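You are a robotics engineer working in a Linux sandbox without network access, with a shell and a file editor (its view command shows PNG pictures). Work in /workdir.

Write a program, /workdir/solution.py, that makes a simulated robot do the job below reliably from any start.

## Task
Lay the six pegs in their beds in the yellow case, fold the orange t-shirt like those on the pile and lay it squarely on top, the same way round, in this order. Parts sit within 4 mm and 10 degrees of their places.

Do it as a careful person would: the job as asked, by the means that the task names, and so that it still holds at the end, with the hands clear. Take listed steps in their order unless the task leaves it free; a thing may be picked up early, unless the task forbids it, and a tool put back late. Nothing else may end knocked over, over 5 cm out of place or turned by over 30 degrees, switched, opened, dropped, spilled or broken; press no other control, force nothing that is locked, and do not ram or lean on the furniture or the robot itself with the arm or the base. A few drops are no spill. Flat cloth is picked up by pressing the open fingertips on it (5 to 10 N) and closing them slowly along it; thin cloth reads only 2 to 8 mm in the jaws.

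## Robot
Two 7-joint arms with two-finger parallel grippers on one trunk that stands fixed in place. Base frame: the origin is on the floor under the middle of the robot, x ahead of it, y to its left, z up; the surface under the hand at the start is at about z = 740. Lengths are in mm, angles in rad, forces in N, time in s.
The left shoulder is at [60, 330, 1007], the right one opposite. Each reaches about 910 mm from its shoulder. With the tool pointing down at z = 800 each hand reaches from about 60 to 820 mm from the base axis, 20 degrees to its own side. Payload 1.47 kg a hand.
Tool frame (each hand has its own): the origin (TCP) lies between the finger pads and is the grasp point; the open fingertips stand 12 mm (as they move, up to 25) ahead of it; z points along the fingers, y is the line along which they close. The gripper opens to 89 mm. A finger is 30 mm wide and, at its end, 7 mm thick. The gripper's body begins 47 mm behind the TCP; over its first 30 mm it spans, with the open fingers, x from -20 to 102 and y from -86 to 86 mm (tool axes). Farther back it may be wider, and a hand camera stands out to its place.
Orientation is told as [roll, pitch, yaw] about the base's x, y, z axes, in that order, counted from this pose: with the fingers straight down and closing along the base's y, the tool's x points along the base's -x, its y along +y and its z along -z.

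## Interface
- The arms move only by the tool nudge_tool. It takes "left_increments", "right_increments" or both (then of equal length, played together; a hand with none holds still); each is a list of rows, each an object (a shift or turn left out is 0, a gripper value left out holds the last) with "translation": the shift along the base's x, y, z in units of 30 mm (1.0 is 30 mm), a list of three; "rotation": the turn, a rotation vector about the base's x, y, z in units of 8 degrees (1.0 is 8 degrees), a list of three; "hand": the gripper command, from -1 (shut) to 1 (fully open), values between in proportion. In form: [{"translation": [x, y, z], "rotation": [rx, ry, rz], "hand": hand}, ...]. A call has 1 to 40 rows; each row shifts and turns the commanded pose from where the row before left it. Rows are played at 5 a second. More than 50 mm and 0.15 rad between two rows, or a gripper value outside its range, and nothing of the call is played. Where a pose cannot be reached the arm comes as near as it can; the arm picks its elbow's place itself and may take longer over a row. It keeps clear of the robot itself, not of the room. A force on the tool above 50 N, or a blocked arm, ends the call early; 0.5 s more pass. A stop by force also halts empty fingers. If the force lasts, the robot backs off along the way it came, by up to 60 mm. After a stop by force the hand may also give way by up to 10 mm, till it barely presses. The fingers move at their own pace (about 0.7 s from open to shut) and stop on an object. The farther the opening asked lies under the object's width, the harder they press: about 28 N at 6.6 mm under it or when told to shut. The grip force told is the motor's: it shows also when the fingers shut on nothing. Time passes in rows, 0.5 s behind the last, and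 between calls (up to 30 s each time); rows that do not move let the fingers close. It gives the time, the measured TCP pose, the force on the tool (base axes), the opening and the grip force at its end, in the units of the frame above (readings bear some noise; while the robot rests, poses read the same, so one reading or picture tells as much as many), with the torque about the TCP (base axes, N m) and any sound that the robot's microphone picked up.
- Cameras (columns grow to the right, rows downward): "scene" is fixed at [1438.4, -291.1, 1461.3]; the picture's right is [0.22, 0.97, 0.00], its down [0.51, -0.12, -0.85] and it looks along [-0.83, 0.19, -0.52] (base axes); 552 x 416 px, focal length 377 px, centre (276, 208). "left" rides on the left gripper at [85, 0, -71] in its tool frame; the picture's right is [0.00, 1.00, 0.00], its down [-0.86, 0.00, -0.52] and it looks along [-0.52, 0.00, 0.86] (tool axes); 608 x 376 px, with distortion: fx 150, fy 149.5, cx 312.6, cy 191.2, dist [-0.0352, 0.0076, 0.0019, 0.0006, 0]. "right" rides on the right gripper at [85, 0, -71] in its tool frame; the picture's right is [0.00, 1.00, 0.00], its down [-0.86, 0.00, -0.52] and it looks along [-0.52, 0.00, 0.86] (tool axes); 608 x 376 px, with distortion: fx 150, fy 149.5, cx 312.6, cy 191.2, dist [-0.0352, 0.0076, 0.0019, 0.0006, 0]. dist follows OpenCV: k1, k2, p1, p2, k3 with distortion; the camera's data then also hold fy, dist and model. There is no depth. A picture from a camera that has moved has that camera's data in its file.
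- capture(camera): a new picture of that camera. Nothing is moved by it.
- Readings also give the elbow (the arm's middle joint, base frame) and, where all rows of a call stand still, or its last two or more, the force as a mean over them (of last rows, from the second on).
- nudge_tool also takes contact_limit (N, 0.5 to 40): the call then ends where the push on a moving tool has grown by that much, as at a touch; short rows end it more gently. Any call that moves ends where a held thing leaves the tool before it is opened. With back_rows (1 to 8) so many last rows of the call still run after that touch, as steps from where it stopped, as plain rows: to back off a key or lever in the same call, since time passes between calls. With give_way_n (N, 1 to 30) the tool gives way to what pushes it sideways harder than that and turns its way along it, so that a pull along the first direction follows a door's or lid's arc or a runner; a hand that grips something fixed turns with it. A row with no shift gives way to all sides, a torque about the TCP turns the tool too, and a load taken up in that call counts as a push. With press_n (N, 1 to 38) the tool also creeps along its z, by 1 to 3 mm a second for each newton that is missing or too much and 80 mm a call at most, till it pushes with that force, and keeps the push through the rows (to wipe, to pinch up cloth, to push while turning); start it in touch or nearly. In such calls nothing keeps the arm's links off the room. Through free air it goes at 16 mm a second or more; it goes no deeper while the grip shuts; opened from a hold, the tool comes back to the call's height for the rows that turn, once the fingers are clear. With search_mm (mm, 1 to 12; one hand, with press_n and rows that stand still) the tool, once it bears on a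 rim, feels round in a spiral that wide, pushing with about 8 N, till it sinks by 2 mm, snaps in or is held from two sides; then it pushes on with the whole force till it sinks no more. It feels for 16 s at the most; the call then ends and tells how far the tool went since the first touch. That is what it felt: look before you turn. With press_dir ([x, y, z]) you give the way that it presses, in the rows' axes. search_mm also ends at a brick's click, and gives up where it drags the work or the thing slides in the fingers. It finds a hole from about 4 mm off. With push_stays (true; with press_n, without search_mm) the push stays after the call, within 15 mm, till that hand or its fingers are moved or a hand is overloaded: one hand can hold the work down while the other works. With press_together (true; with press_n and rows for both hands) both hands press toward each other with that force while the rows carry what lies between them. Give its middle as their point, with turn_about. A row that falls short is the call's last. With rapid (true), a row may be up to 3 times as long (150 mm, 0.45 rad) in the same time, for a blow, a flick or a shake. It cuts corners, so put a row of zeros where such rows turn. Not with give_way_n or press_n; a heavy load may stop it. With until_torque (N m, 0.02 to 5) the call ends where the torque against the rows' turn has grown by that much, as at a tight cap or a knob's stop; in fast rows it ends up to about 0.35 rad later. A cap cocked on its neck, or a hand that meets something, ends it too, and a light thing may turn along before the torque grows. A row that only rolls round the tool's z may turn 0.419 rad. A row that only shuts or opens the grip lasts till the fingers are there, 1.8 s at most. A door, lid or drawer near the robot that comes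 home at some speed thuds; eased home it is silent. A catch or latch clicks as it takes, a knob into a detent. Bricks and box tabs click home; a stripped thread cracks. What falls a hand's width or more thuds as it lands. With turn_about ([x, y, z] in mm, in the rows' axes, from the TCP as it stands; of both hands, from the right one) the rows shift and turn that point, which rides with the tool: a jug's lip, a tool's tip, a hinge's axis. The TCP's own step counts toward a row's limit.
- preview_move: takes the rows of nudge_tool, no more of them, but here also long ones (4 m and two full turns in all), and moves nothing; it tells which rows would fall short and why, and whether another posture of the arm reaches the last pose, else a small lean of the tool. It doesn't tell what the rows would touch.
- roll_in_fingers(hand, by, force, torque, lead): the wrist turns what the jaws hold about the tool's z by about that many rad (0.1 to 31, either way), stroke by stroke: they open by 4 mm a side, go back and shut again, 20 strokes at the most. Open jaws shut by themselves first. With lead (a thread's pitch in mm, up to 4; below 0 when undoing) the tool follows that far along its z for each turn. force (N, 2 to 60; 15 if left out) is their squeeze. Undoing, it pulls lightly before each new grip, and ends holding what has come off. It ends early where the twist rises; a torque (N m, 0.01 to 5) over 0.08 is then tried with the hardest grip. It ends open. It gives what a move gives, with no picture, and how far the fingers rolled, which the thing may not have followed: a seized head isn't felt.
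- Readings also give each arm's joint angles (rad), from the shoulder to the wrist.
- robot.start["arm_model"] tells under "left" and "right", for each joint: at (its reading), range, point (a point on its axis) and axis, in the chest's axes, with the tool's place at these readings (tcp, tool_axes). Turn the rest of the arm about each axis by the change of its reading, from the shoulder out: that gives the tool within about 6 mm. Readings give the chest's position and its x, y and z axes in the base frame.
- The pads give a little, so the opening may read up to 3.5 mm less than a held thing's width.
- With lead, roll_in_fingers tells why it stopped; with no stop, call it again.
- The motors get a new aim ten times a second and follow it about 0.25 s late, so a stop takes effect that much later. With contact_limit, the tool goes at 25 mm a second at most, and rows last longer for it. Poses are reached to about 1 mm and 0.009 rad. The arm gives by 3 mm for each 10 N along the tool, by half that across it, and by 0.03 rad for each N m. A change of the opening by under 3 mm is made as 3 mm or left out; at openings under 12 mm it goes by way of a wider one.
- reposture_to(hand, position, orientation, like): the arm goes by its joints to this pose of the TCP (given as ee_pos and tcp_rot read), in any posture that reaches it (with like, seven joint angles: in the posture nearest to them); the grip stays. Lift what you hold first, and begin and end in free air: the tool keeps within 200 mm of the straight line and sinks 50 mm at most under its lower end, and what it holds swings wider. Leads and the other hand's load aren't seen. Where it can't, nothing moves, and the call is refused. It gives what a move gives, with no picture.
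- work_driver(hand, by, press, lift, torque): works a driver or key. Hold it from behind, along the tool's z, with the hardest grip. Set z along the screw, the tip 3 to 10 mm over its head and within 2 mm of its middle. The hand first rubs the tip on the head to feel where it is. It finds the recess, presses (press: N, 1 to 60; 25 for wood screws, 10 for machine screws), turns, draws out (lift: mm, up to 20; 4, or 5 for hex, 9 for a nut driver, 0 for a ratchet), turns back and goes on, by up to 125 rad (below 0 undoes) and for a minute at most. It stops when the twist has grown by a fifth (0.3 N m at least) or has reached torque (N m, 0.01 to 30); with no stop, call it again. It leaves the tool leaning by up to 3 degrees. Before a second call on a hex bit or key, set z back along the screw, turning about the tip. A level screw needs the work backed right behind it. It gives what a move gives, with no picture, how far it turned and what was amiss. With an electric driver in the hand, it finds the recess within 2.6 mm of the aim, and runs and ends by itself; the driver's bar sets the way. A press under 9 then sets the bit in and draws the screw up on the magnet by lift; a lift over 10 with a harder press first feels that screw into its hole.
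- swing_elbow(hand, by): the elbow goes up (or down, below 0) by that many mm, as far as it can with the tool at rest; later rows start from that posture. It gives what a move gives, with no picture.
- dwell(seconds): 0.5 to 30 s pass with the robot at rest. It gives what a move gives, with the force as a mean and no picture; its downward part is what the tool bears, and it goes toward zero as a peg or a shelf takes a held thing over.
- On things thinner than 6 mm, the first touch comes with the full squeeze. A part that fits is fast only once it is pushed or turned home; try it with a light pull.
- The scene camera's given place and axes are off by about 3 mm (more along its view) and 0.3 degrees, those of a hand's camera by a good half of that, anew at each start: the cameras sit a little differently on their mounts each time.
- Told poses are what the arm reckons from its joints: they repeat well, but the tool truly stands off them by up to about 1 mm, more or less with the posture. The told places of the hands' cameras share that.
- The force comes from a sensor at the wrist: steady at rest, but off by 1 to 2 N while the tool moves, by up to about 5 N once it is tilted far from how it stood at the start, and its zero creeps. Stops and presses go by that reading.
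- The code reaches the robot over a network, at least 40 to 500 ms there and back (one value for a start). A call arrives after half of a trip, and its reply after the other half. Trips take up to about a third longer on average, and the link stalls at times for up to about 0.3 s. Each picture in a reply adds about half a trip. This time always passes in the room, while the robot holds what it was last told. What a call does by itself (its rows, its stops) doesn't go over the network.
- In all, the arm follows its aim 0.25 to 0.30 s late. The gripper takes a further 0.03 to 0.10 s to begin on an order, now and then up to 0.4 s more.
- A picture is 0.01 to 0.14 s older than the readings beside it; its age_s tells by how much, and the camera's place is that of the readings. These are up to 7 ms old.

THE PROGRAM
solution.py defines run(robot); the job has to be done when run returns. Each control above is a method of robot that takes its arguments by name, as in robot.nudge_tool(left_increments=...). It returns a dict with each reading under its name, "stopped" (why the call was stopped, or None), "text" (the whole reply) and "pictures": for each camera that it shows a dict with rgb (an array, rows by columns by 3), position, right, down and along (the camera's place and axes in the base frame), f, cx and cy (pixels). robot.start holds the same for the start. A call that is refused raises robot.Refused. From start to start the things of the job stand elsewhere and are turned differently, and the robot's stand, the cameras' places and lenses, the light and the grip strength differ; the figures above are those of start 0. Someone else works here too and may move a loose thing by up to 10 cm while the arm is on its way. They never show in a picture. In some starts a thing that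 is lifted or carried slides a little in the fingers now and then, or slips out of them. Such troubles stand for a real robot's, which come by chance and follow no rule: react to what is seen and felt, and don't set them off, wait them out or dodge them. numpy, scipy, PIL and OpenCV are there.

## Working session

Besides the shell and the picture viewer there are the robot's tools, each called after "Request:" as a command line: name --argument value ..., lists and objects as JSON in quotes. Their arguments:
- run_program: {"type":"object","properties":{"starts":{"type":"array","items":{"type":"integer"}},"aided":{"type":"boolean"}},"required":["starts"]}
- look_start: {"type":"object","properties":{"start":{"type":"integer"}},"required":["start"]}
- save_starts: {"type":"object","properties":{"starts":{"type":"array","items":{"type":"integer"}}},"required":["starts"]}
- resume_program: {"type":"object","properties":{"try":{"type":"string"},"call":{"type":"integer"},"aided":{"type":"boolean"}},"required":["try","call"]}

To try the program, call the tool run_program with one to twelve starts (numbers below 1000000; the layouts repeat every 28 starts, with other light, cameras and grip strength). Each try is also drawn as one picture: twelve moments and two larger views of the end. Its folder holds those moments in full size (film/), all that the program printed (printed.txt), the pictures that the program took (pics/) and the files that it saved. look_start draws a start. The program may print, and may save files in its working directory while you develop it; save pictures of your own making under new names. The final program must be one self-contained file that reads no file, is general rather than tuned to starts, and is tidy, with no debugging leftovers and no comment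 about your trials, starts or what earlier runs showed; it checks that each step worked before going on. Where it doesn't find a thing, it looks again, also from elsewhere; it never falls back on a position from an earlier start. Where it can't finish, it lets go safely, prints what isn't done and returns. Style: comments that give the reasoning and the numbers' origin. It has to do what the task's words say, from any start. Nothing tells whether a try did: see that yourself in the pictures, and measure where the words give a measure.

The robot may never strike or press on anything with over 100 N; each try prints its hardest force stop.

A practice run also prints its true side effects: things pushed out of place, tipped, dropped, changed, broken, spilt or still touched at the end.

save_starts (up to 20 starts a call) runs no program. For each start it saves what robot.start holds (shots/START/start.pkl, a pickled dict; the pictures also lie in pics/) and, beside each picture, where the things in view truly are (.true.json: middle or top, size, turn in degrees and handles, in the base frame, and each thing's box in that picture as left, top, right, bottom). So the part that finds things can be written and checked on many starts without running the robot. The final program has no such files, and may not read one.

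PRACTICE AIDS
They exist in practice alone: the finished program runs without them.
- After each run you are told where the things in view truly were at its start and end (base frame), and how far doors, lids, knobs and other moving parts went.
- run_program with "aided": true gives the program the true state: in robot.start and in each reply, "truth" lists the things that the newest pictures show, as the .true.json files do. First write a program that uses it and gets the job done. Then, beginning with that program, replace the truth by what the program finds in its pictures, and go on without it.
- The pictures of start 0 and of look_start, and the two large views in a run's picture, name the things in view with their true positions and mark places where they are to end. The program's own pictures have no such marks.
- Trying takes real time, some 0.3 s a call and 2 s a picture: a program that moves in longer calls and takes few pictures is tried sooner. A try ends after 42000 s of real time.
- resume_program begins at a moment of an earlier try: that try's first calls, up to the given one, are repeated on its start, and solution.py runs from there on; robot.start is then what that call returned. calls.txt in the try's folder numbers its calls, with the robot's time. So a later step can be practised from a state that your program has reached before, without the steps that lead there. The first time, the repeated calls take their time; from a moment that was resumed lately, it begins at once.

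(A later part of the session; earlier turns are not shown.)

View /workdir/tmp/a.png

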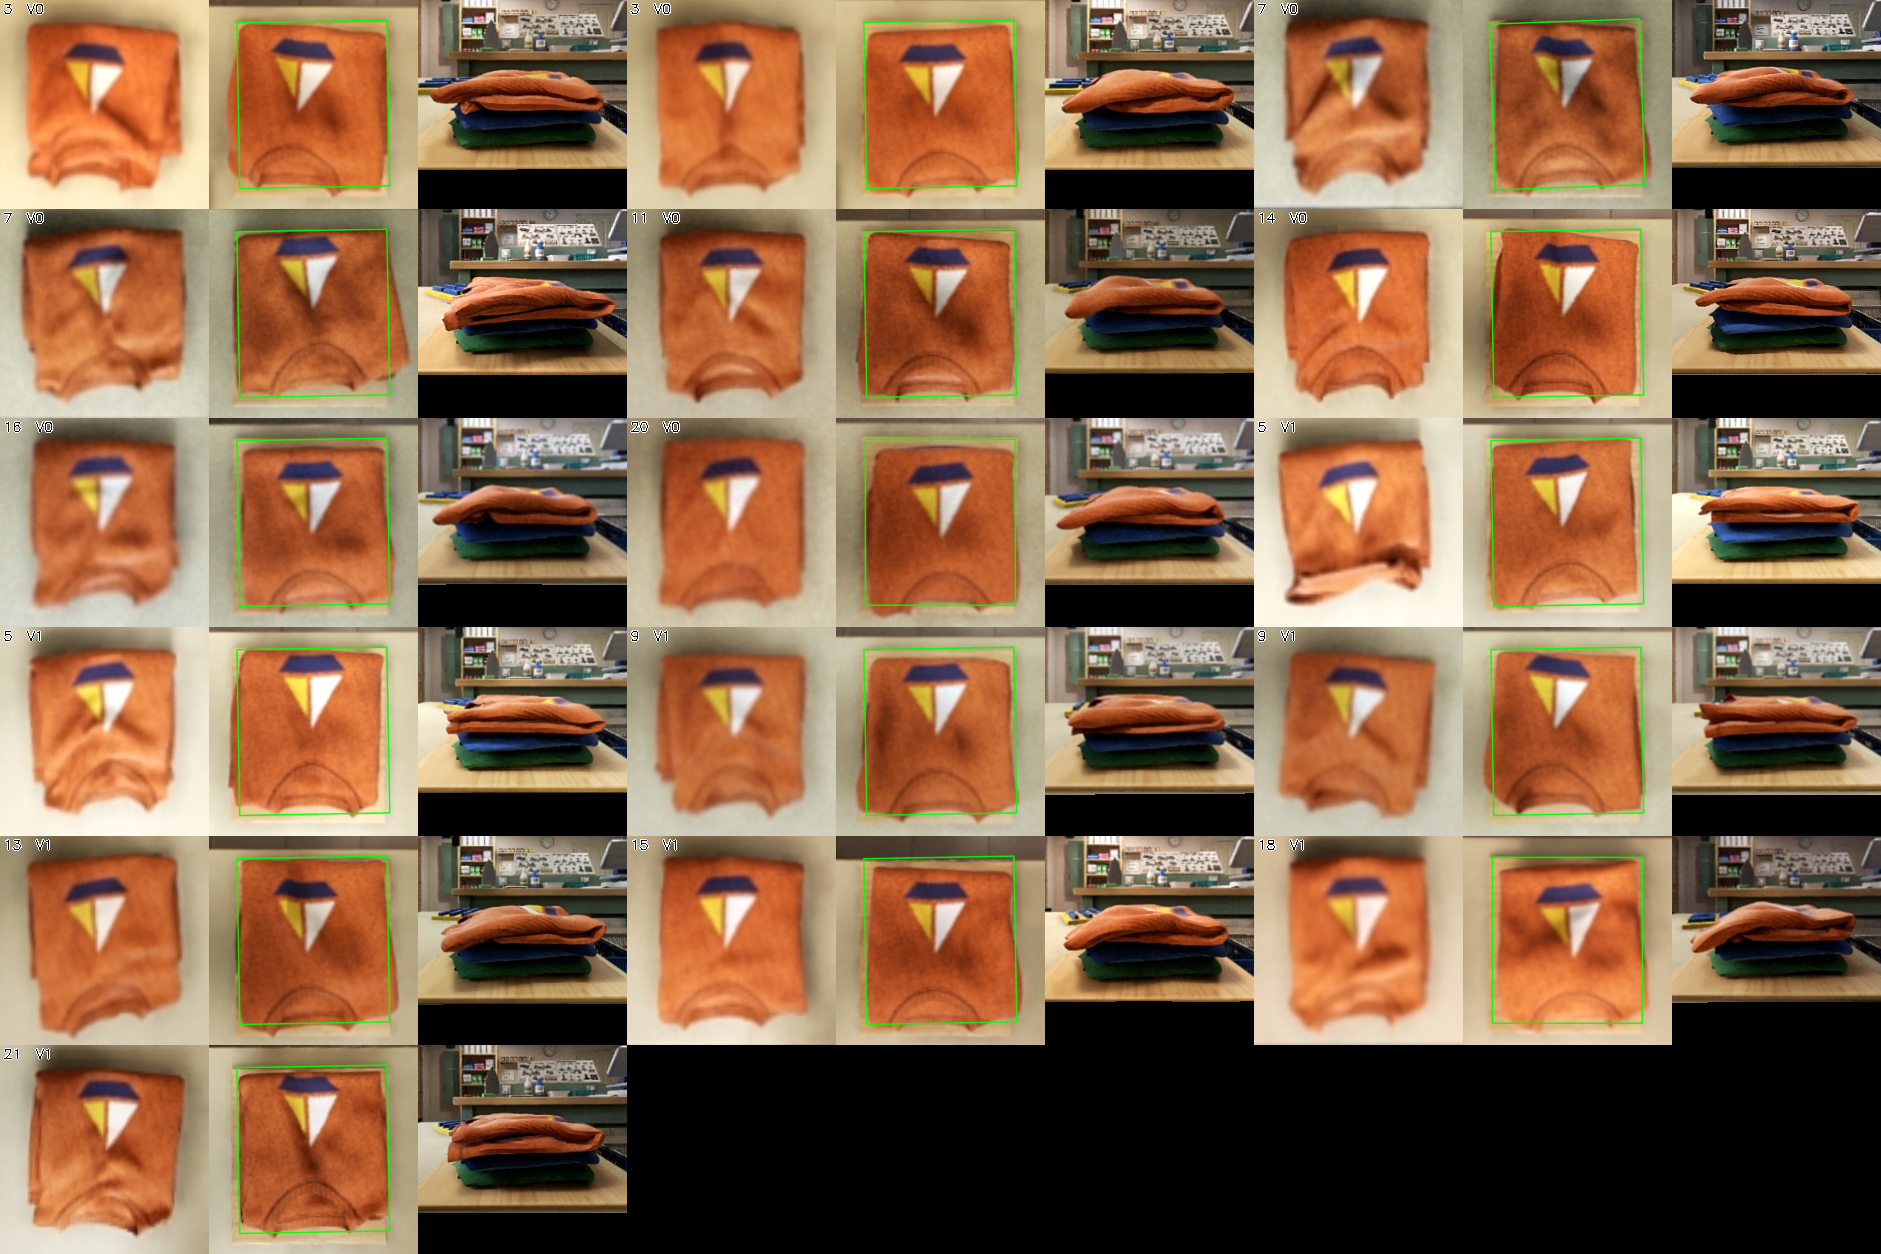

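View /workdir/tmp/b.png

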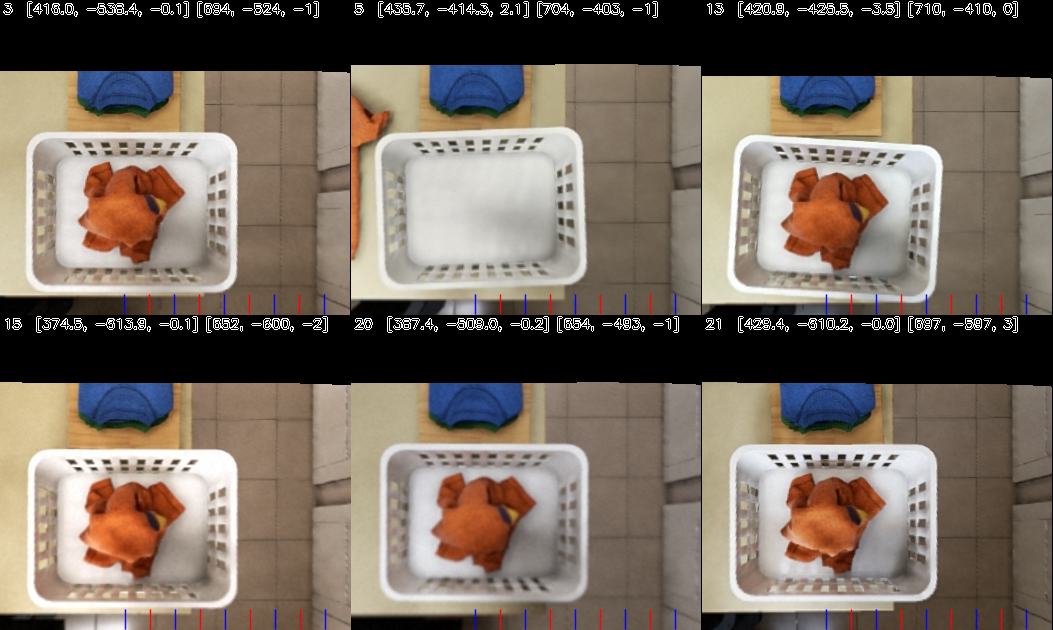

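```bash
cd /workdir; ls dev dev/src; wc -l dev/src/*.py; cat dev/ed.py; cat dev/build.sh
```

```text
dev:
base.py
build.sh
crops.py
e1.py
e10.py
e11.py
e12.py
e13.py
e2.py
e3.py
e4.py
e5.py
e6.py
e7.py
e8.py
e9.py
ed.py
ends.py
hangs.py
lib.py
mk.sh
montage.py
overlay.py
picio.py
showcap.py
src
src_027
src_029
src_pegs_ok
stacks.py
tops.py
x_board.py
x_f1.py
x_pegs.py
x_probe.py
x_s1.py
x_s2.py
x_s3.py

dev/src:
10_rig.py
20_see.py
30_pegs.py
40_site.py
50_spread.py
60_fold.py
70_job.py
  198 dev/src/10_rig.py
  203 dev/src/20_see.py
  264 dev/src/30_pegs.py
  239 dev/src/40_site.py
  278 dev/src/50_spread.py
   65 dev/src/60_fold.py
  145 dev/src/70_job.py
 1392 total
def sub(p,a,b,new):
    p='/workdir/dev/src/'+p; s=open(p).read(); i=s.index(a); j=s.index(b,i) if b else len(s)
    open(p,'w').write(s[:i]+new+s[j:])
def rep(p,a,b):
    p='/workdir/dev/src/'+p; s=open(p).read(); assert s.count(a)==1,(p,a,s.count(a)); open(p,'w').write(s.replace(a,b))
#!/bin/sh
# build.sh EXPERIMENT: core + logging overlay + experiment
cd /workdir; cat dev/src/*.py dev/overlay.py "$1" > solution.py; python3 -m py_compile solution.py
```

```bash
cd /workdir; cat dev/src/10_rig.py
```

```text
"""Lay six pegs in their case, then fold the T-shirt and lay it on the pile.

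Lengths are in mm, angles in degrees, and places in the robot's base frame.
A hand's place is always that of its shut fingertips.
"""
import cv2
import numpy as np
from scipy import ndimage
from scipy.spatial.transform import Rotation

TABLE = 740.0
SIDE = {'left': 1, 'right': -1}
OTHER = {'left': 'right', 'right': 'left'}
OPEN = 89.0
TIP = 25.0      # the shut fingertips stand this far ahead of the TCP
UP = np.array([0.0, 0.0, 1.0])
CAMERA = np.array([85.0, 0.0, -71.0])   # a hand's camera in the tool's frame


class Setback(Exception):
    """A step did not work; the text says how."""


def vec(*parts):
    return np.hstack(parts).astype(float)


def norm(v):
    return float(np.linalg.norm(v))


def heading(angle):
    """Level unit vector at this angle from the base's x."""
    return vec(np.cos(np.radians(angle)), np.sin(np.radians(angle)), 0)


def bearing(v):
    return float(np.degrees(np.arctan2(v[1], v[0])))


def nearest_turn(angle, to, period=360):
    """The angle that is the same as this one and lies nearest to another."""
    return to + (angle - to + period / 2) % period - period / 2


# ---------------------------------------------------------------- moving

def tool(yaw, lean=(0, 0)):
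    """Axes of a tool that is turned by yaw and then leant.

    The lean is a level vector: it tells where the fingers point, and its
    length by how many degrees. The camera is on the left at yaw -90, ahead at
    -180 and on the right at -270; the wrist's stops lie around 0 and -360.
    """
    swing = Rotation.from_rotvec(np.radians([lean[1], -lean[0], 0]))
    twist = Rotation.from_euler('z', yaw, degrees=True)
    return (swing * twist).as_matrix() @ np.diag([-1.0, 1.0, -1.0])


def yaw_and_lean(axes, near=-180):
    """The inverse of tool(), as one vector."""
    z = axes[:, 2]
    lean = z[:2] * np.degrees(np.arctan2(norm(z[:2]), -z[2])) / max(norm(z[:2]), 1e-9)
    return vec(nearest_turn(bearing((tool(-180, lean).T @ axes)[[0, 1], 0] * [1, -1]) - 180, near), lean)


def shoulder(hand):
    return vec(60, 330 * SIDE[hand], 1007)


def reaches(hand, tip, axes):
    """Whether the arm gets there, with 12 mm to spare.

    From the arm's model: the last joint's bend lies 272 mm behind the tips,
    the wrist's centre 76 mm beside that, and it gets 640 mm from the shoulder.
    """
    z = axes[:, 2]
    bend = tip - 272 * z - shoulder(hand)
    beside = bend - z * (bend @ z)
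    return norm(bend - 76 * beside / norm(beside)) < 628


def within_reach(hand, tip, axes, most=80):
    """These axes, leant away from the shoulder as far as the reach demands."""
    hinge = np.cross(-UP, heading(bearing(tip - shoulder(hand))))
    for angle in np.radians(np.arange(most)):
        leant = Rotation.from_rotvec(hinge * angle).as_matrix() @ axes
        if reaches(hand, tip, leant):
            break
    return leant


def leg(hand, start, tip, axes, count):
    """Poses (tip, yaw, lean) in even steps from a start; None keeps what was.

    As it is the yaw and the lean that change evenly, no turn passes the wrist's stop.
    """
    tip = start[:3] if tip is None else tip
    if axes is None:
        return np.linspace(start, vec(tip, start[3:]), count + 1)
    poses = np.linspace(start, vec(tip, yaw_and_lean(within_reach(hand, tip, axes))), count + 1)
    for row, pose in enumerate(poses[:-1]):
        pose[3:] = yaw_and_lean(within_reach(hand, pose[:3], tool(pose[3], pose[4:]), 1 + 3 * row), pose[3])
    return poses


class Rig:
    """The robot, with its last readings."""

    def __init__(self, robot):
        self.robot = robot
        self.state = robot.start
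        self.mount = {hand: np.zeros(3) for hand in SIDE}

    def axes(self, hand):
        turn = Rotation.from_euler('xyz', self.state[hand + '_tcp_rot'])
        return turn.as_matrix() @ tool(0)

    def tip(self, hand):
        return vec(self.state[hand + '_ee_pos']) + TIP * self.axes(hand)[:, 2]

    def attitude(self, hand):
        """Yaw and lean; the last joint tells on which side of the wrist's stop the hand is."""
        return yaw_and_lean(self.axes(hand), SIDE[hand] * np.degrees(self.state[hand + '_joint angles'][6]) - 180)

    def opening(self, hand):
        return self.state[hand + '_grip_width']

    def force(self, hand):
        return vec(self.state[hand + '_contact_force'])

    def look(self, camera):
        data = self.robot.capture(camera=camera)['pictures'][camera]
        return Picture(data, self.opening(camera), self.mount[camera]) if camera in SIDE else Picture(data)

    def play(self, rows, **options):
        """Play rows for one hand or both; False if the call was stopped."""
        for first in range(0, len(next(iter(rows.values()))), 40):
            self.state = self.robot.nudge_tool(
                **{hand + '_increments': r[first:first + 40] for hand, r in rows.items()}, **options)
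            if self.state['stopped']:
                return False
        return True

    def move(self, ways, step=40, **options):
        """Move hands together along waypoints (tip, axes, opening); None keeps what was."""
        starts = {hand: vec(self.tip(hand), self.attitude(hand)) for hand in ways}
        rows = {hand: [] for hand in ways}
        for stage in zip(*ways.values()):
            count, excess = 1, 1
            for _ in range(5):
                count = int(np.ceil(count * max(excess, 1) - 1e-6))
                legs = [leg(hand, starts[hand], tip, axes, count) for hand, (tip, axes, _) in zip(ways, stage)]
                # A row may turn by 8.6 degrees; yaw and lean add up at the worst.
                excess = max(max(norm(d[:3]) / step, (abs(d[3]) + norm(d[4:])) / 8)
                             for poses in legs for d in np.diff(poses, axis=0))
                if excess < 1.001:
                    break
            for hand, poses, (_, _, opening) in zip(ways, legs, stage):
                starts[hand] = poses[-1]
                for a, b in zip(poses, poses[1:]):
                    was, will = tool(a[3], a[4:]), tool(b[3], b[4:])
                    shift = b[:3] - a[:3] - TIP * (will[:, 2] - was[:, 2])
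                    turn = np.degrees(Rotation.from_matrix(will @ was.T).as_rotvec())
                    row = {'translation': (shift / 30).tolist(), 'rotation': (turn / 8).tolist()}
                    if opening is not None:
                        row['hand'] = 2 * opening / OPEN - 1
                    rows[hand].append(row)
        return self.play(rows, **options)

    def hover(self, hand, tip, axes, splay=20):
        """Go to a pose in free air with the elbow splayed outward, away from the other arm.

        Rows leave the elbow to drift. Here the first joint turns outward and the third
        back by as much; the pose itself decides the others, so rough angles do.
        """
        axes = within_reach(hand, tip, axes)
        inward = -SIDE[hand] * bearing(tip - shoulder(hand))
        like = [inward - splay, 30, splay, 90, 0, 60, SIDE[hand] * (yaw_and_lean(axes)[0] + 180) + inward]
        try:
            self.state = self.robot.reposture_to(
                hand=hand, position=(tip - TIP * axes[:, 2]).tolist(), like=np.radians(like).tolist(),
                orientation=Rotation.from_matrix(axes @ tool(0).T).as_euler('xyz').tolist())
        except self.robot.Refused:
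            self.go(hand, tip, axes)

    def go(self, hand, tip=None, axes=None, opening=None, **options):
        return self.move({hand: [(tip, axes, opening)]}, **options)

    def grip(self, hands, opening, **options):
        """Open or shut the fingers on the spot."""
        return self.play({hand: [{'hand': 2 * opening / OPEN - 1}] for hand in hands}, **options)

    def touch_down(self, hand, lowest):
        """Sink till the hand feels something; tells whether it did."""
        return not self.go(hand, vec(self.tip(hand)[:2], lowest), step=5, contact_limit=3)
```

```bash
cd /workdir; cat dev/src/40_site.py
```

```text
# ---------------------------------------------------------------- the folding place

# Sizes along x and along y, as measured in rectified pictures.
BASKET_SIZE, BASKET_RIM = (242, 320), TABLE + 90
BOARD_SIZE, BOARD_TOP = (250, 220), TABLE + 6
PILE_SIZE, PILE_TOP = (182, 164), TABLE + 47


def look_from(rig, hand, place, axes, opening=OPEN):
    """A picture with the hand's camera at this place."""
    rig.go(hand, place - axes @ (CAMERA - vec(0, 0, TIP)), axes, opening)
    return rig.look(hand)


def look_over(rig, hand, spot, height=420):
    """A picture from above; with this lean the camera sees 30 degrees ahead and behind."""
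    return look_from(rig, hand, vec(spot[:2], TABLE + height), tool(-180, (12, 0)))


def search(rig, hand, spot, locate, height=420):
    """Look for something from above a spot, then from other places."""
    for shift in ((0, 0), (-70, 90), (60, -70), (-50, -120), (40, 140)):
        try:
            return locate(look_over(rig, hand, spot[:2] + shift, height))
        except Setback as setback:
            missing = setback
    raise missing


def largest_patch(mask):
    """The largest connected part of a mask, with its holes filled."""
    outlines, _ = cv2.findContours(mask.astype(np.uint8), cv2.RETR_EXTERNAL, cv2.CHAIN_APPROX_NONE)
    patch = np.zeros(mask.shape, np.uint8)
    if outlines:
        cv2.drawContours(patch, [max(outlines, key=cv2.contourArea)], 0, 1, cv2.FILLED)
    return patch > 0


class Cloth:
    """The shirt as a picture from above shows it round a spot, taken to lie at the height z."""

    def __init__(self, picture, spot, z):
        self.grid = Grid(spot[:2] - 350, spot[:2] + 350, 2)
        orange = self.grid.view(picture, picture.orangeness(), z)
        self.patch = largest_patch(orange > 0)
        self.points = self.grid.xy[self.patch]
        if 4 * len(self.points) < 90 ** 2:
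            raise Setback('the shirt is not in view')
        self.middle = self.points.mean(axis=0)
        self.print = self.grid.xy[self.patch & (orange < -0.1)]
        # The print on the chest covers 2500 square mm; an eighth of it tells which side is up.
        self.face_up = 4 * len(self.print) > 300

    def match(self, outline):
        """The best pose for an outline, and what the two then share as a part of what either covers."""
        patch, middle = self.patch[::2, ::2].astype(np.float32), outline.mean(axis=0)
        stamp, fits = Grid((-300, -300), (301, 301), 4), []
        for yaw in range(-24, 25, 3):
            mask = stamp.draw(placed(outline - middle, vec(0, 0, yaw))).astype(np.float32)
            shared = cv2.filter2D(patch, -1, mask, borderType=cv2.BORDER_CONSTANT)
            cell = np.unravel_index(np.argmax(shared), shared.shape)
            fits.append((vec(placed([-middle], vec(self.grid.xy[::2, ::2][cell], yaw))[0], yaw),
                         shared[cell] / (mask.sum() + patch.sum() - shared[cell])))
        return max(fits, key=lambda fit: fit[1])

    def corner(self, score):
        """Where to pinch the corner that scores highest: amid the cloth within 30 mm of it."""
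        return self.points[np.linalg.norm(self.points - self.points[np.argmax(score)], axis=1) < 30].mean(axis=0)

    def corners(self, pose, *directions):
        return [self.corner(local(self.points, pose) @ direction) for direction in directions]

    def extent(self, pose, axis, low=-999, high=999):
        """From where to where the cloth reaches along one of a pose's axes, between two marks on the other."""
        points = local(self.points, pose)
        band = points[(points[:, 1 - axis] > low) & (points[:, 1 - axis] < high), axis]
        if not len(band):
            raise Setback('the shirt does not lie as it should')
        return np.percentile(band, [0.3, 99.7])

    def centred(self, pose, first, last):
        """The pose with its axis midway between the cloth's sides, as they run between two marks."""
        marks = np.arange(first, last, 10)
        slope, shift = np.polyfit(marks, [self.extent(pose, 1, v - 5, v + 5).mean() for v in marks], 1)
        return vec(placed([(0, shift)], pose)[0], pose[2] + np.degrees(slope))

    def as_packet(self):
        """The middle and the size of the folded shirt."""
        pose = self.centred(vec(self.middle, 0), -50, 60)
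        ends, sides = self.extent(pose, 0), self.extent(pose, 1)
        return vec(placed([(ends.mean(), sides.mean())], pose)[0], pose[2]), vec(np.ptp(ends), np.ptp(sides))


def locate_basket(picture, near):
    grid = Grid(near[:2] - [240, 280], near[:2] + [240, 280], 4)
    (_, pose), = find_boxes(grid, grid.view(picture, picture.whiteness(), BASKET_RIM), BASKET_SIZE, 14, 1,
                            range(-21, 22, 3), hollow=True)
    pose, _, share = fit_prism(picture, picture.whiteness(), box_edges(*BASKET_SIZE, 35), BASKET_RIM, BASKET_RIM,
                               pose, [9, 6, 4, 4])
    if share < 0.55:
        raise Setback('the basket is not in view')
    return pose


def locate_pile(picture):
    """The pose of the top shirt's outline; its collar is toward the robot."""
    grid = Grid((400, -850), (980, 250), 4)
    score = np.clip(picture.blueness() * 3, 0, 1)
    (contrast, pose), = find_boxes(grid, grid.view(picture, score, PILE_TOP - 5), PILE_SIZE, 20, 1, range(-30, 31, 3))
    if contrast < 0.7:
        raise Setback('the pile is not in view')
    return fit_prism(picture, score, box_edges(*PILE_SIZE, 25), PILE_TOP - 14, PILE_TOP - 8, pose, [9, 6, 4, 4])[0]


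def locate_board(picture, near):
    """The board is redder than the table. The pile on it leads to it, or else the folded shirt on the pile."""
    try:
        pile = locate_pile(picture)
    except Setback:
        pile, _ = Cloth(picture, near, PILE_TOP + 12).as_packet()
    covered = grown((picture.orangeness() > 0) | (picture.redness() < -0.1), 3)
    pose, _, share = fit_prism(picture, np.where(covered, np.nan, 4 * picture.redness()), box_edges(*BOARD_SIZE, 8),
                               TABLE, BOARD_TOP, pile - [7, 0, 0], [20, 14, 9, 4, 4])
    if share < 0.25:
        raise Setback("the pile's board is not in view")
    return pose


def shove_basket(rig, basket, axis, by):
    """Push the basket along x by its near wall or along y by its left one. Both open fingers keep it square."""
    way = np.sign(by) * np.eye(2)[axis]
    # At the height of the fingers the wall stands 10 mm inside the rim's edge; they are 30 mm wide.
    touch = placed([(vec(BASKET_SIZE) / 2 - 5) * [axis - 1, axis]], basket)[0] - 15 * way
    start, z = touch - 22 * way, BASKET_RIM - 40
    rig.hover('right', vec(start, TABLE + 200), tool(-180 + 90 * axis))
    rig.go('right', vec(start, BASKET_RIM + 10), opening=OPEN)
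    if rig.go('right', vec(start, z), step=5, contact_limit=5):
        rig.move({'right': [(vec(touch + far * way, z), None, None) for far in (0, abs(by), abs(by) - 10)]}, step=12)
    rig.go('right', vec(rig.tip('right')[:2], TABLE + 200))


def drag(rig, start, end, yaw, toward, opening, press):
    """Press the right hand's fingertips down and draw them along; if need be they lean, but only toward that way."""
    def axes(tip):
        leant = [tool(yaw, angle * vec(toward)) for angle in range(30)]
        return next((a for a in leant if reaches('right', tip, a)), leant[-1])

    rig.hover('right', start + 200 * UP, axes(start))
    rig.move({'right': [(start + above * UP, axes(start), opening) for above in (70, 18, 6)]})
    # The push lasts for one call only. Easing in and out keeps the top shirt from sliding.
    count = int(np.clip(norm(end - start) / 12, 6, 31))
    shares = vec(np.zeros(8), (1 - np.cos(np.linspace(0, np.pi, count + 1))) / 2)
    tips = start + shares[:, None] * (end - start)
    rig.move({'right': [(tip + 6 * UP, axes(tip), None) for tip in tips]}, press_n=press, press_dir=[0, 0, -1])
    rise(rig, ['right'])


def push_board(rig, board, goal):
    """Push the board's edge along y with both open fingers, which squares it.

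    They stand as near to the robot as they can and still straddle its middle.
    """
    side = np.sign(board[1] - goal[1])
    # Open tips are 24 mm wide, and stand 12.5 mm behind the shut ones.
    start, end = (vec(placed([(-22, side * (BOARD_SIZE[1] / 2 + 12 + gap))], pose)[0], TABLE - 12.5)
                  for pose, gap in ((board, 10 + 0.8 * abs(board[2] - goal[2])), (goal, 0)))
    drag(rig, start, end, goal[2] - 180 + 90 * side, (0, side), OPEN, 4)


def tow_board(rig, board, y):
    """Tow the board to the right by its margin, for where its left edge is out of reach."""
    start = vec(placed([(0, 2 - BOARD_SIZE[1] / 2)], board)[0], BOARD_TOP)
    drag(rig, start, start + [0, y - board[1], 0], board[2] - 270, (1, 0), 0, 10)


class Site:
    """Where the shirt is folded: between the basket and the case, with the hem near the robot."""

    def __init__(self, rig, case):
        self.case = case
        self.board = search(rig, 'right', vec(640, -480), locate_pile)
        self.board_home = self.find_board(rig)
        self.basket = self.board - [275, 0, 0]
        self.basket_home = self.find_basket(rig)
        # The sleeves reach 200 mm to each side, and the diagonal 250 to the right.
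        case_edge = placed(box(*CASE_SIZE), case)[:, 1].min()
        self.y = min(case_edge - 200, self.board[1] + BOARD_SIZE[1] / 2 + 265)
        # The board has to pass behind the folded shirt, which is 195 mm long.
        self.hem = self.board[0] - BOARD_SIZE[0] / 2 - 238
        self.basket_aside = vec(self.basket[0], min(self.basket[1], self.y - 228 - BASKET_SIZE[1] / 2))

    def spot(self, x, y=0):
        return vec(self.hem + x, self.y + y)

    def is_free(self, points):
        """Whether a hand can come down at these places: on the bare table, or well inside the basket."""
        def within(pose, size, margin):
            return np.all(np.abs(local(points, pose)) < vec(size) / 2 + margin, axis=1)

        on_table = within(vec(self.spot(190, -15), 0), (480, 480), 0)
        on_table &= ~within(self.basket, BASKET_SIZE, 30) & ~within(self.case, CASE_SIZE, 25)
        return on_table | within(self.basket, BASKET_SIZE, -55)

    def board_is_home(self):
        return norm(self.board[:2] - self.board_home[:2]) < 25

    def find_basket(self, rig):
        self.basket = search(rig, 'right', self.basket, lambda picture: locate_basket(picture, self.basket))
        return self.basket

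    def find_board(self, rig):
        self.board = search(rig, 'right', self.board - [30, 0, 0], lambda picture: locate_board(picture, self.board), 300)
        return self.board

    def move_basket(self, rig, goal):
        for _ in range(4):
            way = goal[:2] - self.find_basket(rig)[:2]
            axis = int(np.argmax(np.abs(way) - [8, 0]))
            if abs(way[axis]) < 20 - 8 * axis:
                return
            shove_basket(rig, self.basket, axis, way[axis])
            self.basket = self.basket + way[axis] * np.eye(3)[axis]
        raise Setback('the basket does not go to its place')

    def move_board(self, rig, goal):
        for _ in range(4):
            board = self.find_board(rig)
            if abs(goal[1] - board[1]) < 15 and abs(goal[2] - board[2]) < 6:
                return
            # The right hand reaches the board's left edge only when that is right of y = -160.
            if goal[1] < board[1] and board[1] > -250:
                tow_board(rig, board, -275)
                self.board = vec(board[0], -275, board[2])
            else:
                push_board(rig, board, goal)
                self.board = vec(board[0], goal[1:])
        raise Setback("the pile's board does not go to its place")
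```

```bash
cd /workdir; cat dev/src/50_spread.py
```

```text
# ---------------------------------------------------------------- handling cloth

def facing(hand, angle):
    """Axes with the jaws shutting along x, leant toward the other hand, the camera outside."""
    return tool(-180 + 90 * SIDE[hand], (0, -SIDE[hand] * angle))


def holds_cloth(rig, hand):
    return 0.5 < rig.opening(hand) < 20


def carry(rig, ways, step=40):
    """Move hands that hold the shirt."""
    if not rig.move(ways, step) or not all(holds_cloth(rig, hand) for hand in ways):
        raise Setback('the shirt slipped out of the fingers')


def rise(rig, hands=SIDE, height=TABLE + 190):
    """Go straight up; a call that ends as the fingers come free is taken up again."""
    for _ in range(3):
        low = [hand for hand in hands if rig.tip(hand)[2] < height - 10]
        if low:
            rig.move({hand: [(vec(rig.tip(hand)[:2], height), rig.axes(hand), None)] for hand in low})


def stand_back(rig, site, hands=SIDE):
    rise(rig, hands)
    for hand in hands:
        spot = vec(site.spot(130, 300 * SIDE[hand]), TABLE + 280)
        if norm(spot - rig.tip(hand)) > 10:
            rig.hover(hand, spot, tool(-180))


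def view_shirt(rig, site, z=TABLE + 5):
    stand_back(rig, site)
    picture = look_over(rig, 'left', site.spot(185))
    stand_back(rig, site)
    return Cloth(picture, site.spot(200), z)


def let_go(rig, aways, opening=28):
    """Open a little while rising, then draw the fingers away, so that no cloth comes along."""
    rig.move({hand: [(rig.tip(hand) + vec(vec(away) * share, up), rig.axes(hand), opening)
                     for share, up in ((0, 2), (0, 4), (0, 6), (1, 30), (1, 55))] for hand, away in aways.items()})


def hover_over(rig, places):
    for hand, (spot, axes) in places.items():
        rig.hover(hand, vec(spot, TABLE + 190), axes)


def pinch(rig, places, opening=36, floor=TABLE):
    """Pinch up flat cloth; the places are a spot and axes for each hand. Tells whether all caught it."""
    empty = list(places)
    for press, heights in ((6, (60, 18, 6)), (9, (18, 18, 6))):
        ways = {}
        for hand in empty:
            spot, axes = places[hand]
            axes = within_reach(hand, vec(spot, floor), axes)
            corner = abs(axes[2, 0]) * 15 + abs(axes[2, 1]) * (opening / 2 + 7)
            ways[hand] = [(vec(spot, floor + corner + above), axes, opening) for above in heights]
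        rig.move(ways)
        rig.play({hand: [{'translation': [0, 0, 0]}] * 3 + [{'hand': -1}] for hand in empty}, press_n=press)
        empty = [hand for hand in places if not holds_cloth(rig, hand)]
        if not empty:
            return True
    let_go(rig, {hand: (0, 0) for hand in places})
    return False


def take_hold(rig, places, opening=36, floor=TABLE):
    hover_over(rig, places)
    if not pinch(rig, places, opening, floor):
        raise Setback('the fingers did not catch the cloth')


def put_down(rig, site):
    """Lay what the hands still hold across the near half of the site, and stand back."""
    holders = [hand for hand in SIDE if holds_cloth(rig, hand)]
    for hand in holders[:-1]:
        let_go(rig, {hand: (0, 25 * SIDE[hand])})
    stand_back(rig, site, [hand for hand in SIDE if hand not in holders[-1:]])
    for hand in holders[-1:]:
        rise(rig, [hand], TABLE + 400)
        rig.move({hand: [(vec(site.spot(80, SIDE[hand] * y), TABLE + z), facing(hand, 0), None)
                         for y, z in ((-60, 430), (0, 200), (150, 25))]})
        let_go(rig, {hand: (0, 20 * SIDE[hand])})
    stand_back(rig, site)


# ---------------------------------------------------------------- spreading the shirt

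def mirrored(half):
    return np.vstack([half, np.array(half)[::-1] * [1, -1]])


# The shirt's outlines (along x, along y) as rectified pictures show them after it was laid out by
# its hem, by its sleeves, and by a sleeve on the right and the hem's opposite corner on the left.
FLAT = mirrored([(0, 143), (223, 143), (222, 178), (312, 186), (353, 118), (388, 48), (370, 0)])
BY_SLEEVES = mirrored([(0, 143), (190, 143), (250, 205), (280, 205), (268, 0)])
BY_DIAGONAL = np.array([(20, 198), (38, 134), (15, -72), (20, -222), (-60, -214), (-164, -168), (-226, -94),
                        (-252, 106), (-172, 110), (-150, 82)])
HANGING = TABLE + 590   # the shirt hangs 450 mm at most, and a hand has to pass below it


def lift_by_tip(rig, site, cloth, toward):
    """Lift the shirt with the right hand by the corner that sticks out farthest, favouring one way."""
    out = cloth.points - cloth.middle
    # Farther than 740 mm from its shoulder the hand leans too much to catch a corner.
    free = site.is_free(cloth.points) & (np.linalg.norm(cloth.points - shoulder('right')[:2], axis=1) < 740)
    if not free.any():
        raise Setback('the shirt lies where no hand can take it')
    tip = cloth.corner(np.where(free, np.linalg.norm(out, axis=1) + out @ toward, -999))
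    # The camera's side of the hand is over the shirt, where no wall of the basket can be.
    axes = tool(np.clip(nearest_turn(bearing(cloth.middle - tip) - 180, -180), -300, -60))
    take_hold(rig, {'right': (tip, axes)}, floor=TABLE + 4)
    carry(rig, {'right': [(vec(tip + share * (cloth.middle - tip), TABLE + height), axes, None)
                          for share, height in ((0.1, 50), (1, 200), (1, 530))]}, 30)


def find_lowest(rig, hand, top):
    """The lowest tip of the shirt that hangs from the top, carved out of three side views.

    Of two tips that hang about as low, it is the one nearer to this hand.
    """
    grid = Grid(top[:2] - 120, top[:2] + 120, 4)
    points = np.array([np.column_stack([grid.xy.reshape(-1, 2), np.full(grid.xy.size // 2, z)])
                       for z in np.arange(TABLE + 40, top[2] - 120, 4)])
    votes, level = np.zeros(points.shape[:2], int), top[2] - 400
    for number, (shift, distance) in enumerate(((0, 260), (150, 200), (-130, 200))):
        place = vec(top[0] + shift, top[1] + SIDE[hand] * distance, max(level, BASKET_RIM + 70))
        picture = look_from(rig, hand, place, facing(hand, 75))
        seen = picture.sample(picture.orangeness(), points)
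        votes += np.where(np.isnan(seen), 0, np.where(seen > 0, 1, -9))
        # One view tells no depth, so at first the shirt is taken to hang straight down.
        solid = votes > 1 if number else (votes > 0) & (np.abs(points[..., 1] - top[1]) < 6)
        parts, count = ndimage.label(solid.reshape(-1, *grid.shape))
        if not count:
            raise Setback('the hanging shirt is not in view')
        cloth = points[(parts == np.argmax(np.bincount(parts.ravel())[1:]) + 1).reshape(votes.shape)]
        level = cloth[:, 2].min()
    height = cloth[:, 2] - 0.3 * SIDE[hand] * cloth[:, 1]
    tip = cloth[height < height.min() + 8]
    return vec(tip[:, :2].mean(axis=0), tip[:, 2].min())


def take_lowest(rig, site, taker):
    """Take the lowest tip of the shirt that hangs from the other hand; gives the length between the hands."""
    holder, axes = OTHER[taker], facing(taker, 75)
    carry(rig, {holder: [(vec(site.spot(160), HANGING), facing(holder, 55), None)]})
    # The next tip may hang only 55 mm behind this one, so the fingers go deeper only after a miss.
    for past in (22, 35, 50):
        lowest = find_lowest(rig, taker, rig.tip(holder))
        tip = lowest + 8 * UP + past * axes[:, 2] * [1, 1, 0.3]
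        rig.move({taker: [(tip - 110 * axes[:, 2], axes, 70), (tip, None, None)]})
        rig.grip([taker], 0)
        if holds_cloth(rig, taker):
            return HANGING - lowest[2]
        rig.go(taker, tip - 110 * axes[:, 2], opening=70)
    raise Setback('the lowest tip was not caught')


def hold_apart(rig, site, apart, height, angle):
    carry(rig, {hand: [(vec(site.spot(160, SIDE[hand] * apart / 2), height), facing(hand, angle), None)]
                for hand in SIDE})


def lay(rig, middle, way, apart, drop):
    """Lay the shirt out by drawing it over the table along x while the hands sink.

    The hands end so far apart at this middle. They get there going away from
    the robot (way 1) or toward it, with a drop of cloth behind them.
    """
    start, top = middle - [way * (drop + 20), 0], TABLE + drop + 40
    stations = (start, top), (start, top - 30), ((start + middle) / 2, TABLE + drop / 2 + 12), (middle, TABLE + 16)
    axes = {hand: tool(nearest_turn(-90, rig.attitude(hand)[0], 180)) for hand in SIDE}
    carry(rig, {hand: [(vec(spot + [0, SIDE[hand] * apart / 2], z), axes[hand], None) for spot, z in stations]
                for hand in SIDE}, 35)
    let_go(rig, {hand: (22 * way, 0) for hand in SIDE})


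def lay_by_diagonal(rig, site, cloth, toward):
    """Hung from any corner, the shirt's lowest point is the opposite corner, over 400 mm below."""
    lift_by_tip(rig, site, cloth, toward)
    for turn, taker in enumerate(('left', 'right', 'left')):
        length = take_lowest(rig, site, taker)
        if length > 395 or turn == 2:
            break
        # The first hold was no corner. That hand lets go from beside the other, so the shirt does not fall far.
        holder = OTHER[taker]
        hold_apart(rig, site, 170, HANGING - 90, 55)
        rig.grip([holder], 70)
        rig.go(holder, vec(site.spot(160, SIDE[holder] * 300), HANGING - 170), facing(holder, 65))
    apart = min(length - 25, 400)
    hold_apart(rig, site, apart - 20, TABLE + 330, 10)
    lay(rig, site.spot(340, -12), 1, apart, 260)


def lift_by_corners(rig, site, corners, drop, apart):
    """Pinch two corners and lift them over the rest, so that nothing is dragged."""
    right, left = sorted(corners, key=lambda spot: spot[1])
    if not site.is_free(corners).all():
        raise Setback('a corner of the shirt lies where no hand can take it')
    line, here, half = bearing(left - right), (left + right) / 2, norm(left - right) / 2 - 5
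    yaw = nearest_turn(line, -170, 180)
    take_hold(rig, {'left': (left, tool(yaw)), 'right': (right, tool(yaw))})
    ways = {hand: [] for hand in SIDE}
    for share, height, turn in ((0.05, 30, 0), (0.6, 0.45 * drop, 0), (0.9, 0.85 * drop, 0.3), (1, drop + 40, 1)):
        aside = (half + turn * (apart / 2 - half)) * heading(line + turn * (90 - line))[:2]
        for hand in SIDE:
            ways[hand].append((vec(here + share * (site.spot(230) - here) + SIDE[hand] * aside, TABLE + height),
                               tool(yaw + turn * (90 - line)), None))
    carry(rig, ways)


def lay_by_sleeves(rig, site, sleeves):
    """The body then hangs square below the sleeves, with only the collar tipped over."""
    if norm(sleeves[0] - sleeves[1]) < 280:
        raise Setback('a sleeve is tucked in')
    lift_by_corners(rig, site, sleeves, 310, 365)
    lay(rig, site.spot(325), 1, 375, 305)


def lay_by_hem(rig, site, corners):
    """The hem has to be just taut, so the hands part till it pulls and then give back 14 mm."""
    lift_by_corners(rig, site, corners, 385, 250)
    rig.go('left', rig.tip('right') + [0, 300, 0], step=5, contact_limit=3)
    lay(rig, site.spot(20), -1, norm(rig.tip('left') - rig.tip('right')) - 14, 375)


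def find_shirt(rig, site):
    try:
        cloth = view_shirt(rig, site)
        if cloth.middle[1] > site.y - 228:
            return cloth
    except Setback:
        pass
    return search(rig, 'right', site.basket, lambda picture: Cloth(picture, site.basket, TABLE + 8))


def recognise(rig, site, least, *outlines):
    """The shirt, with the outline that fits it best, its pose and how well it fits."""
    cloth = view_shirt(rig, site)
    outline, pose, share = max(((outline, *cloth.match(outline)) for outline in outlines), key=lambda fit: fit[2])
    if share < least:
        raise Setback('the shirt has not come to lie as it should')
    return cloth, outline, pose, share


def spread(rig, site, attempt):
    """Lay the shirt flat and face down, with its hem near the robot; gives it and its pose.

    Each lift by two corners leaves an outline in which the next two can be
    told: first a diagonal, then the sleeves, last the hem.
    """
    cloth = find_shirt(rig, site)
    # Each attempt favours another side. Two hands cannot swap left and right, so
    # a shirt that lies flat and face up is turned by starting at the left of its hem.
    toward = 0.5 * heading((90, -90, 180, -45)[attempt % 4])[:2]
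    lay_by_diagonal(rig, site, cloth, vec(-3, 2) if cloth.face_up and cloth.match(FLAT)[1] > 0.85 else toward)
    cloth, outline, pose, _ = recognise(rig, site, 0.68, BY_DIAGONAL, BY_DIAGONAL * [1, -1], BY_SLEEVES)
    if outline is not BY_SLEEVES:
        side = 1 if outline is BY_DIAGONAL else -1
        lay_by_sleeves(rig, site, cloth.corners(pose, (0.2, -side), (-1, 0.7 * side)))
    for lift in range(4):
        cloth, outline, pose, share = recognise(rig, site, 0.78, FLAT, BY_SLEEVES)
        if outline is FLAT and cloth.face_up:
            raise Setback('the shirt lies face up')
        hem = cloth.corners(pose, (-1, 1), (-1, -1))
        if norm(hem[0] - hem[1]) < 235:
            raise Setback('a corner of the hem is tucked in')
        if outline is FLAT and share > 0.9:
            return cloth, cloth.centred(pose, 20, 200)
        if lift < 3:
            lay_by_hem(rig, site, hem)
    raise Setback('the shirt does not come to lie flat')
```

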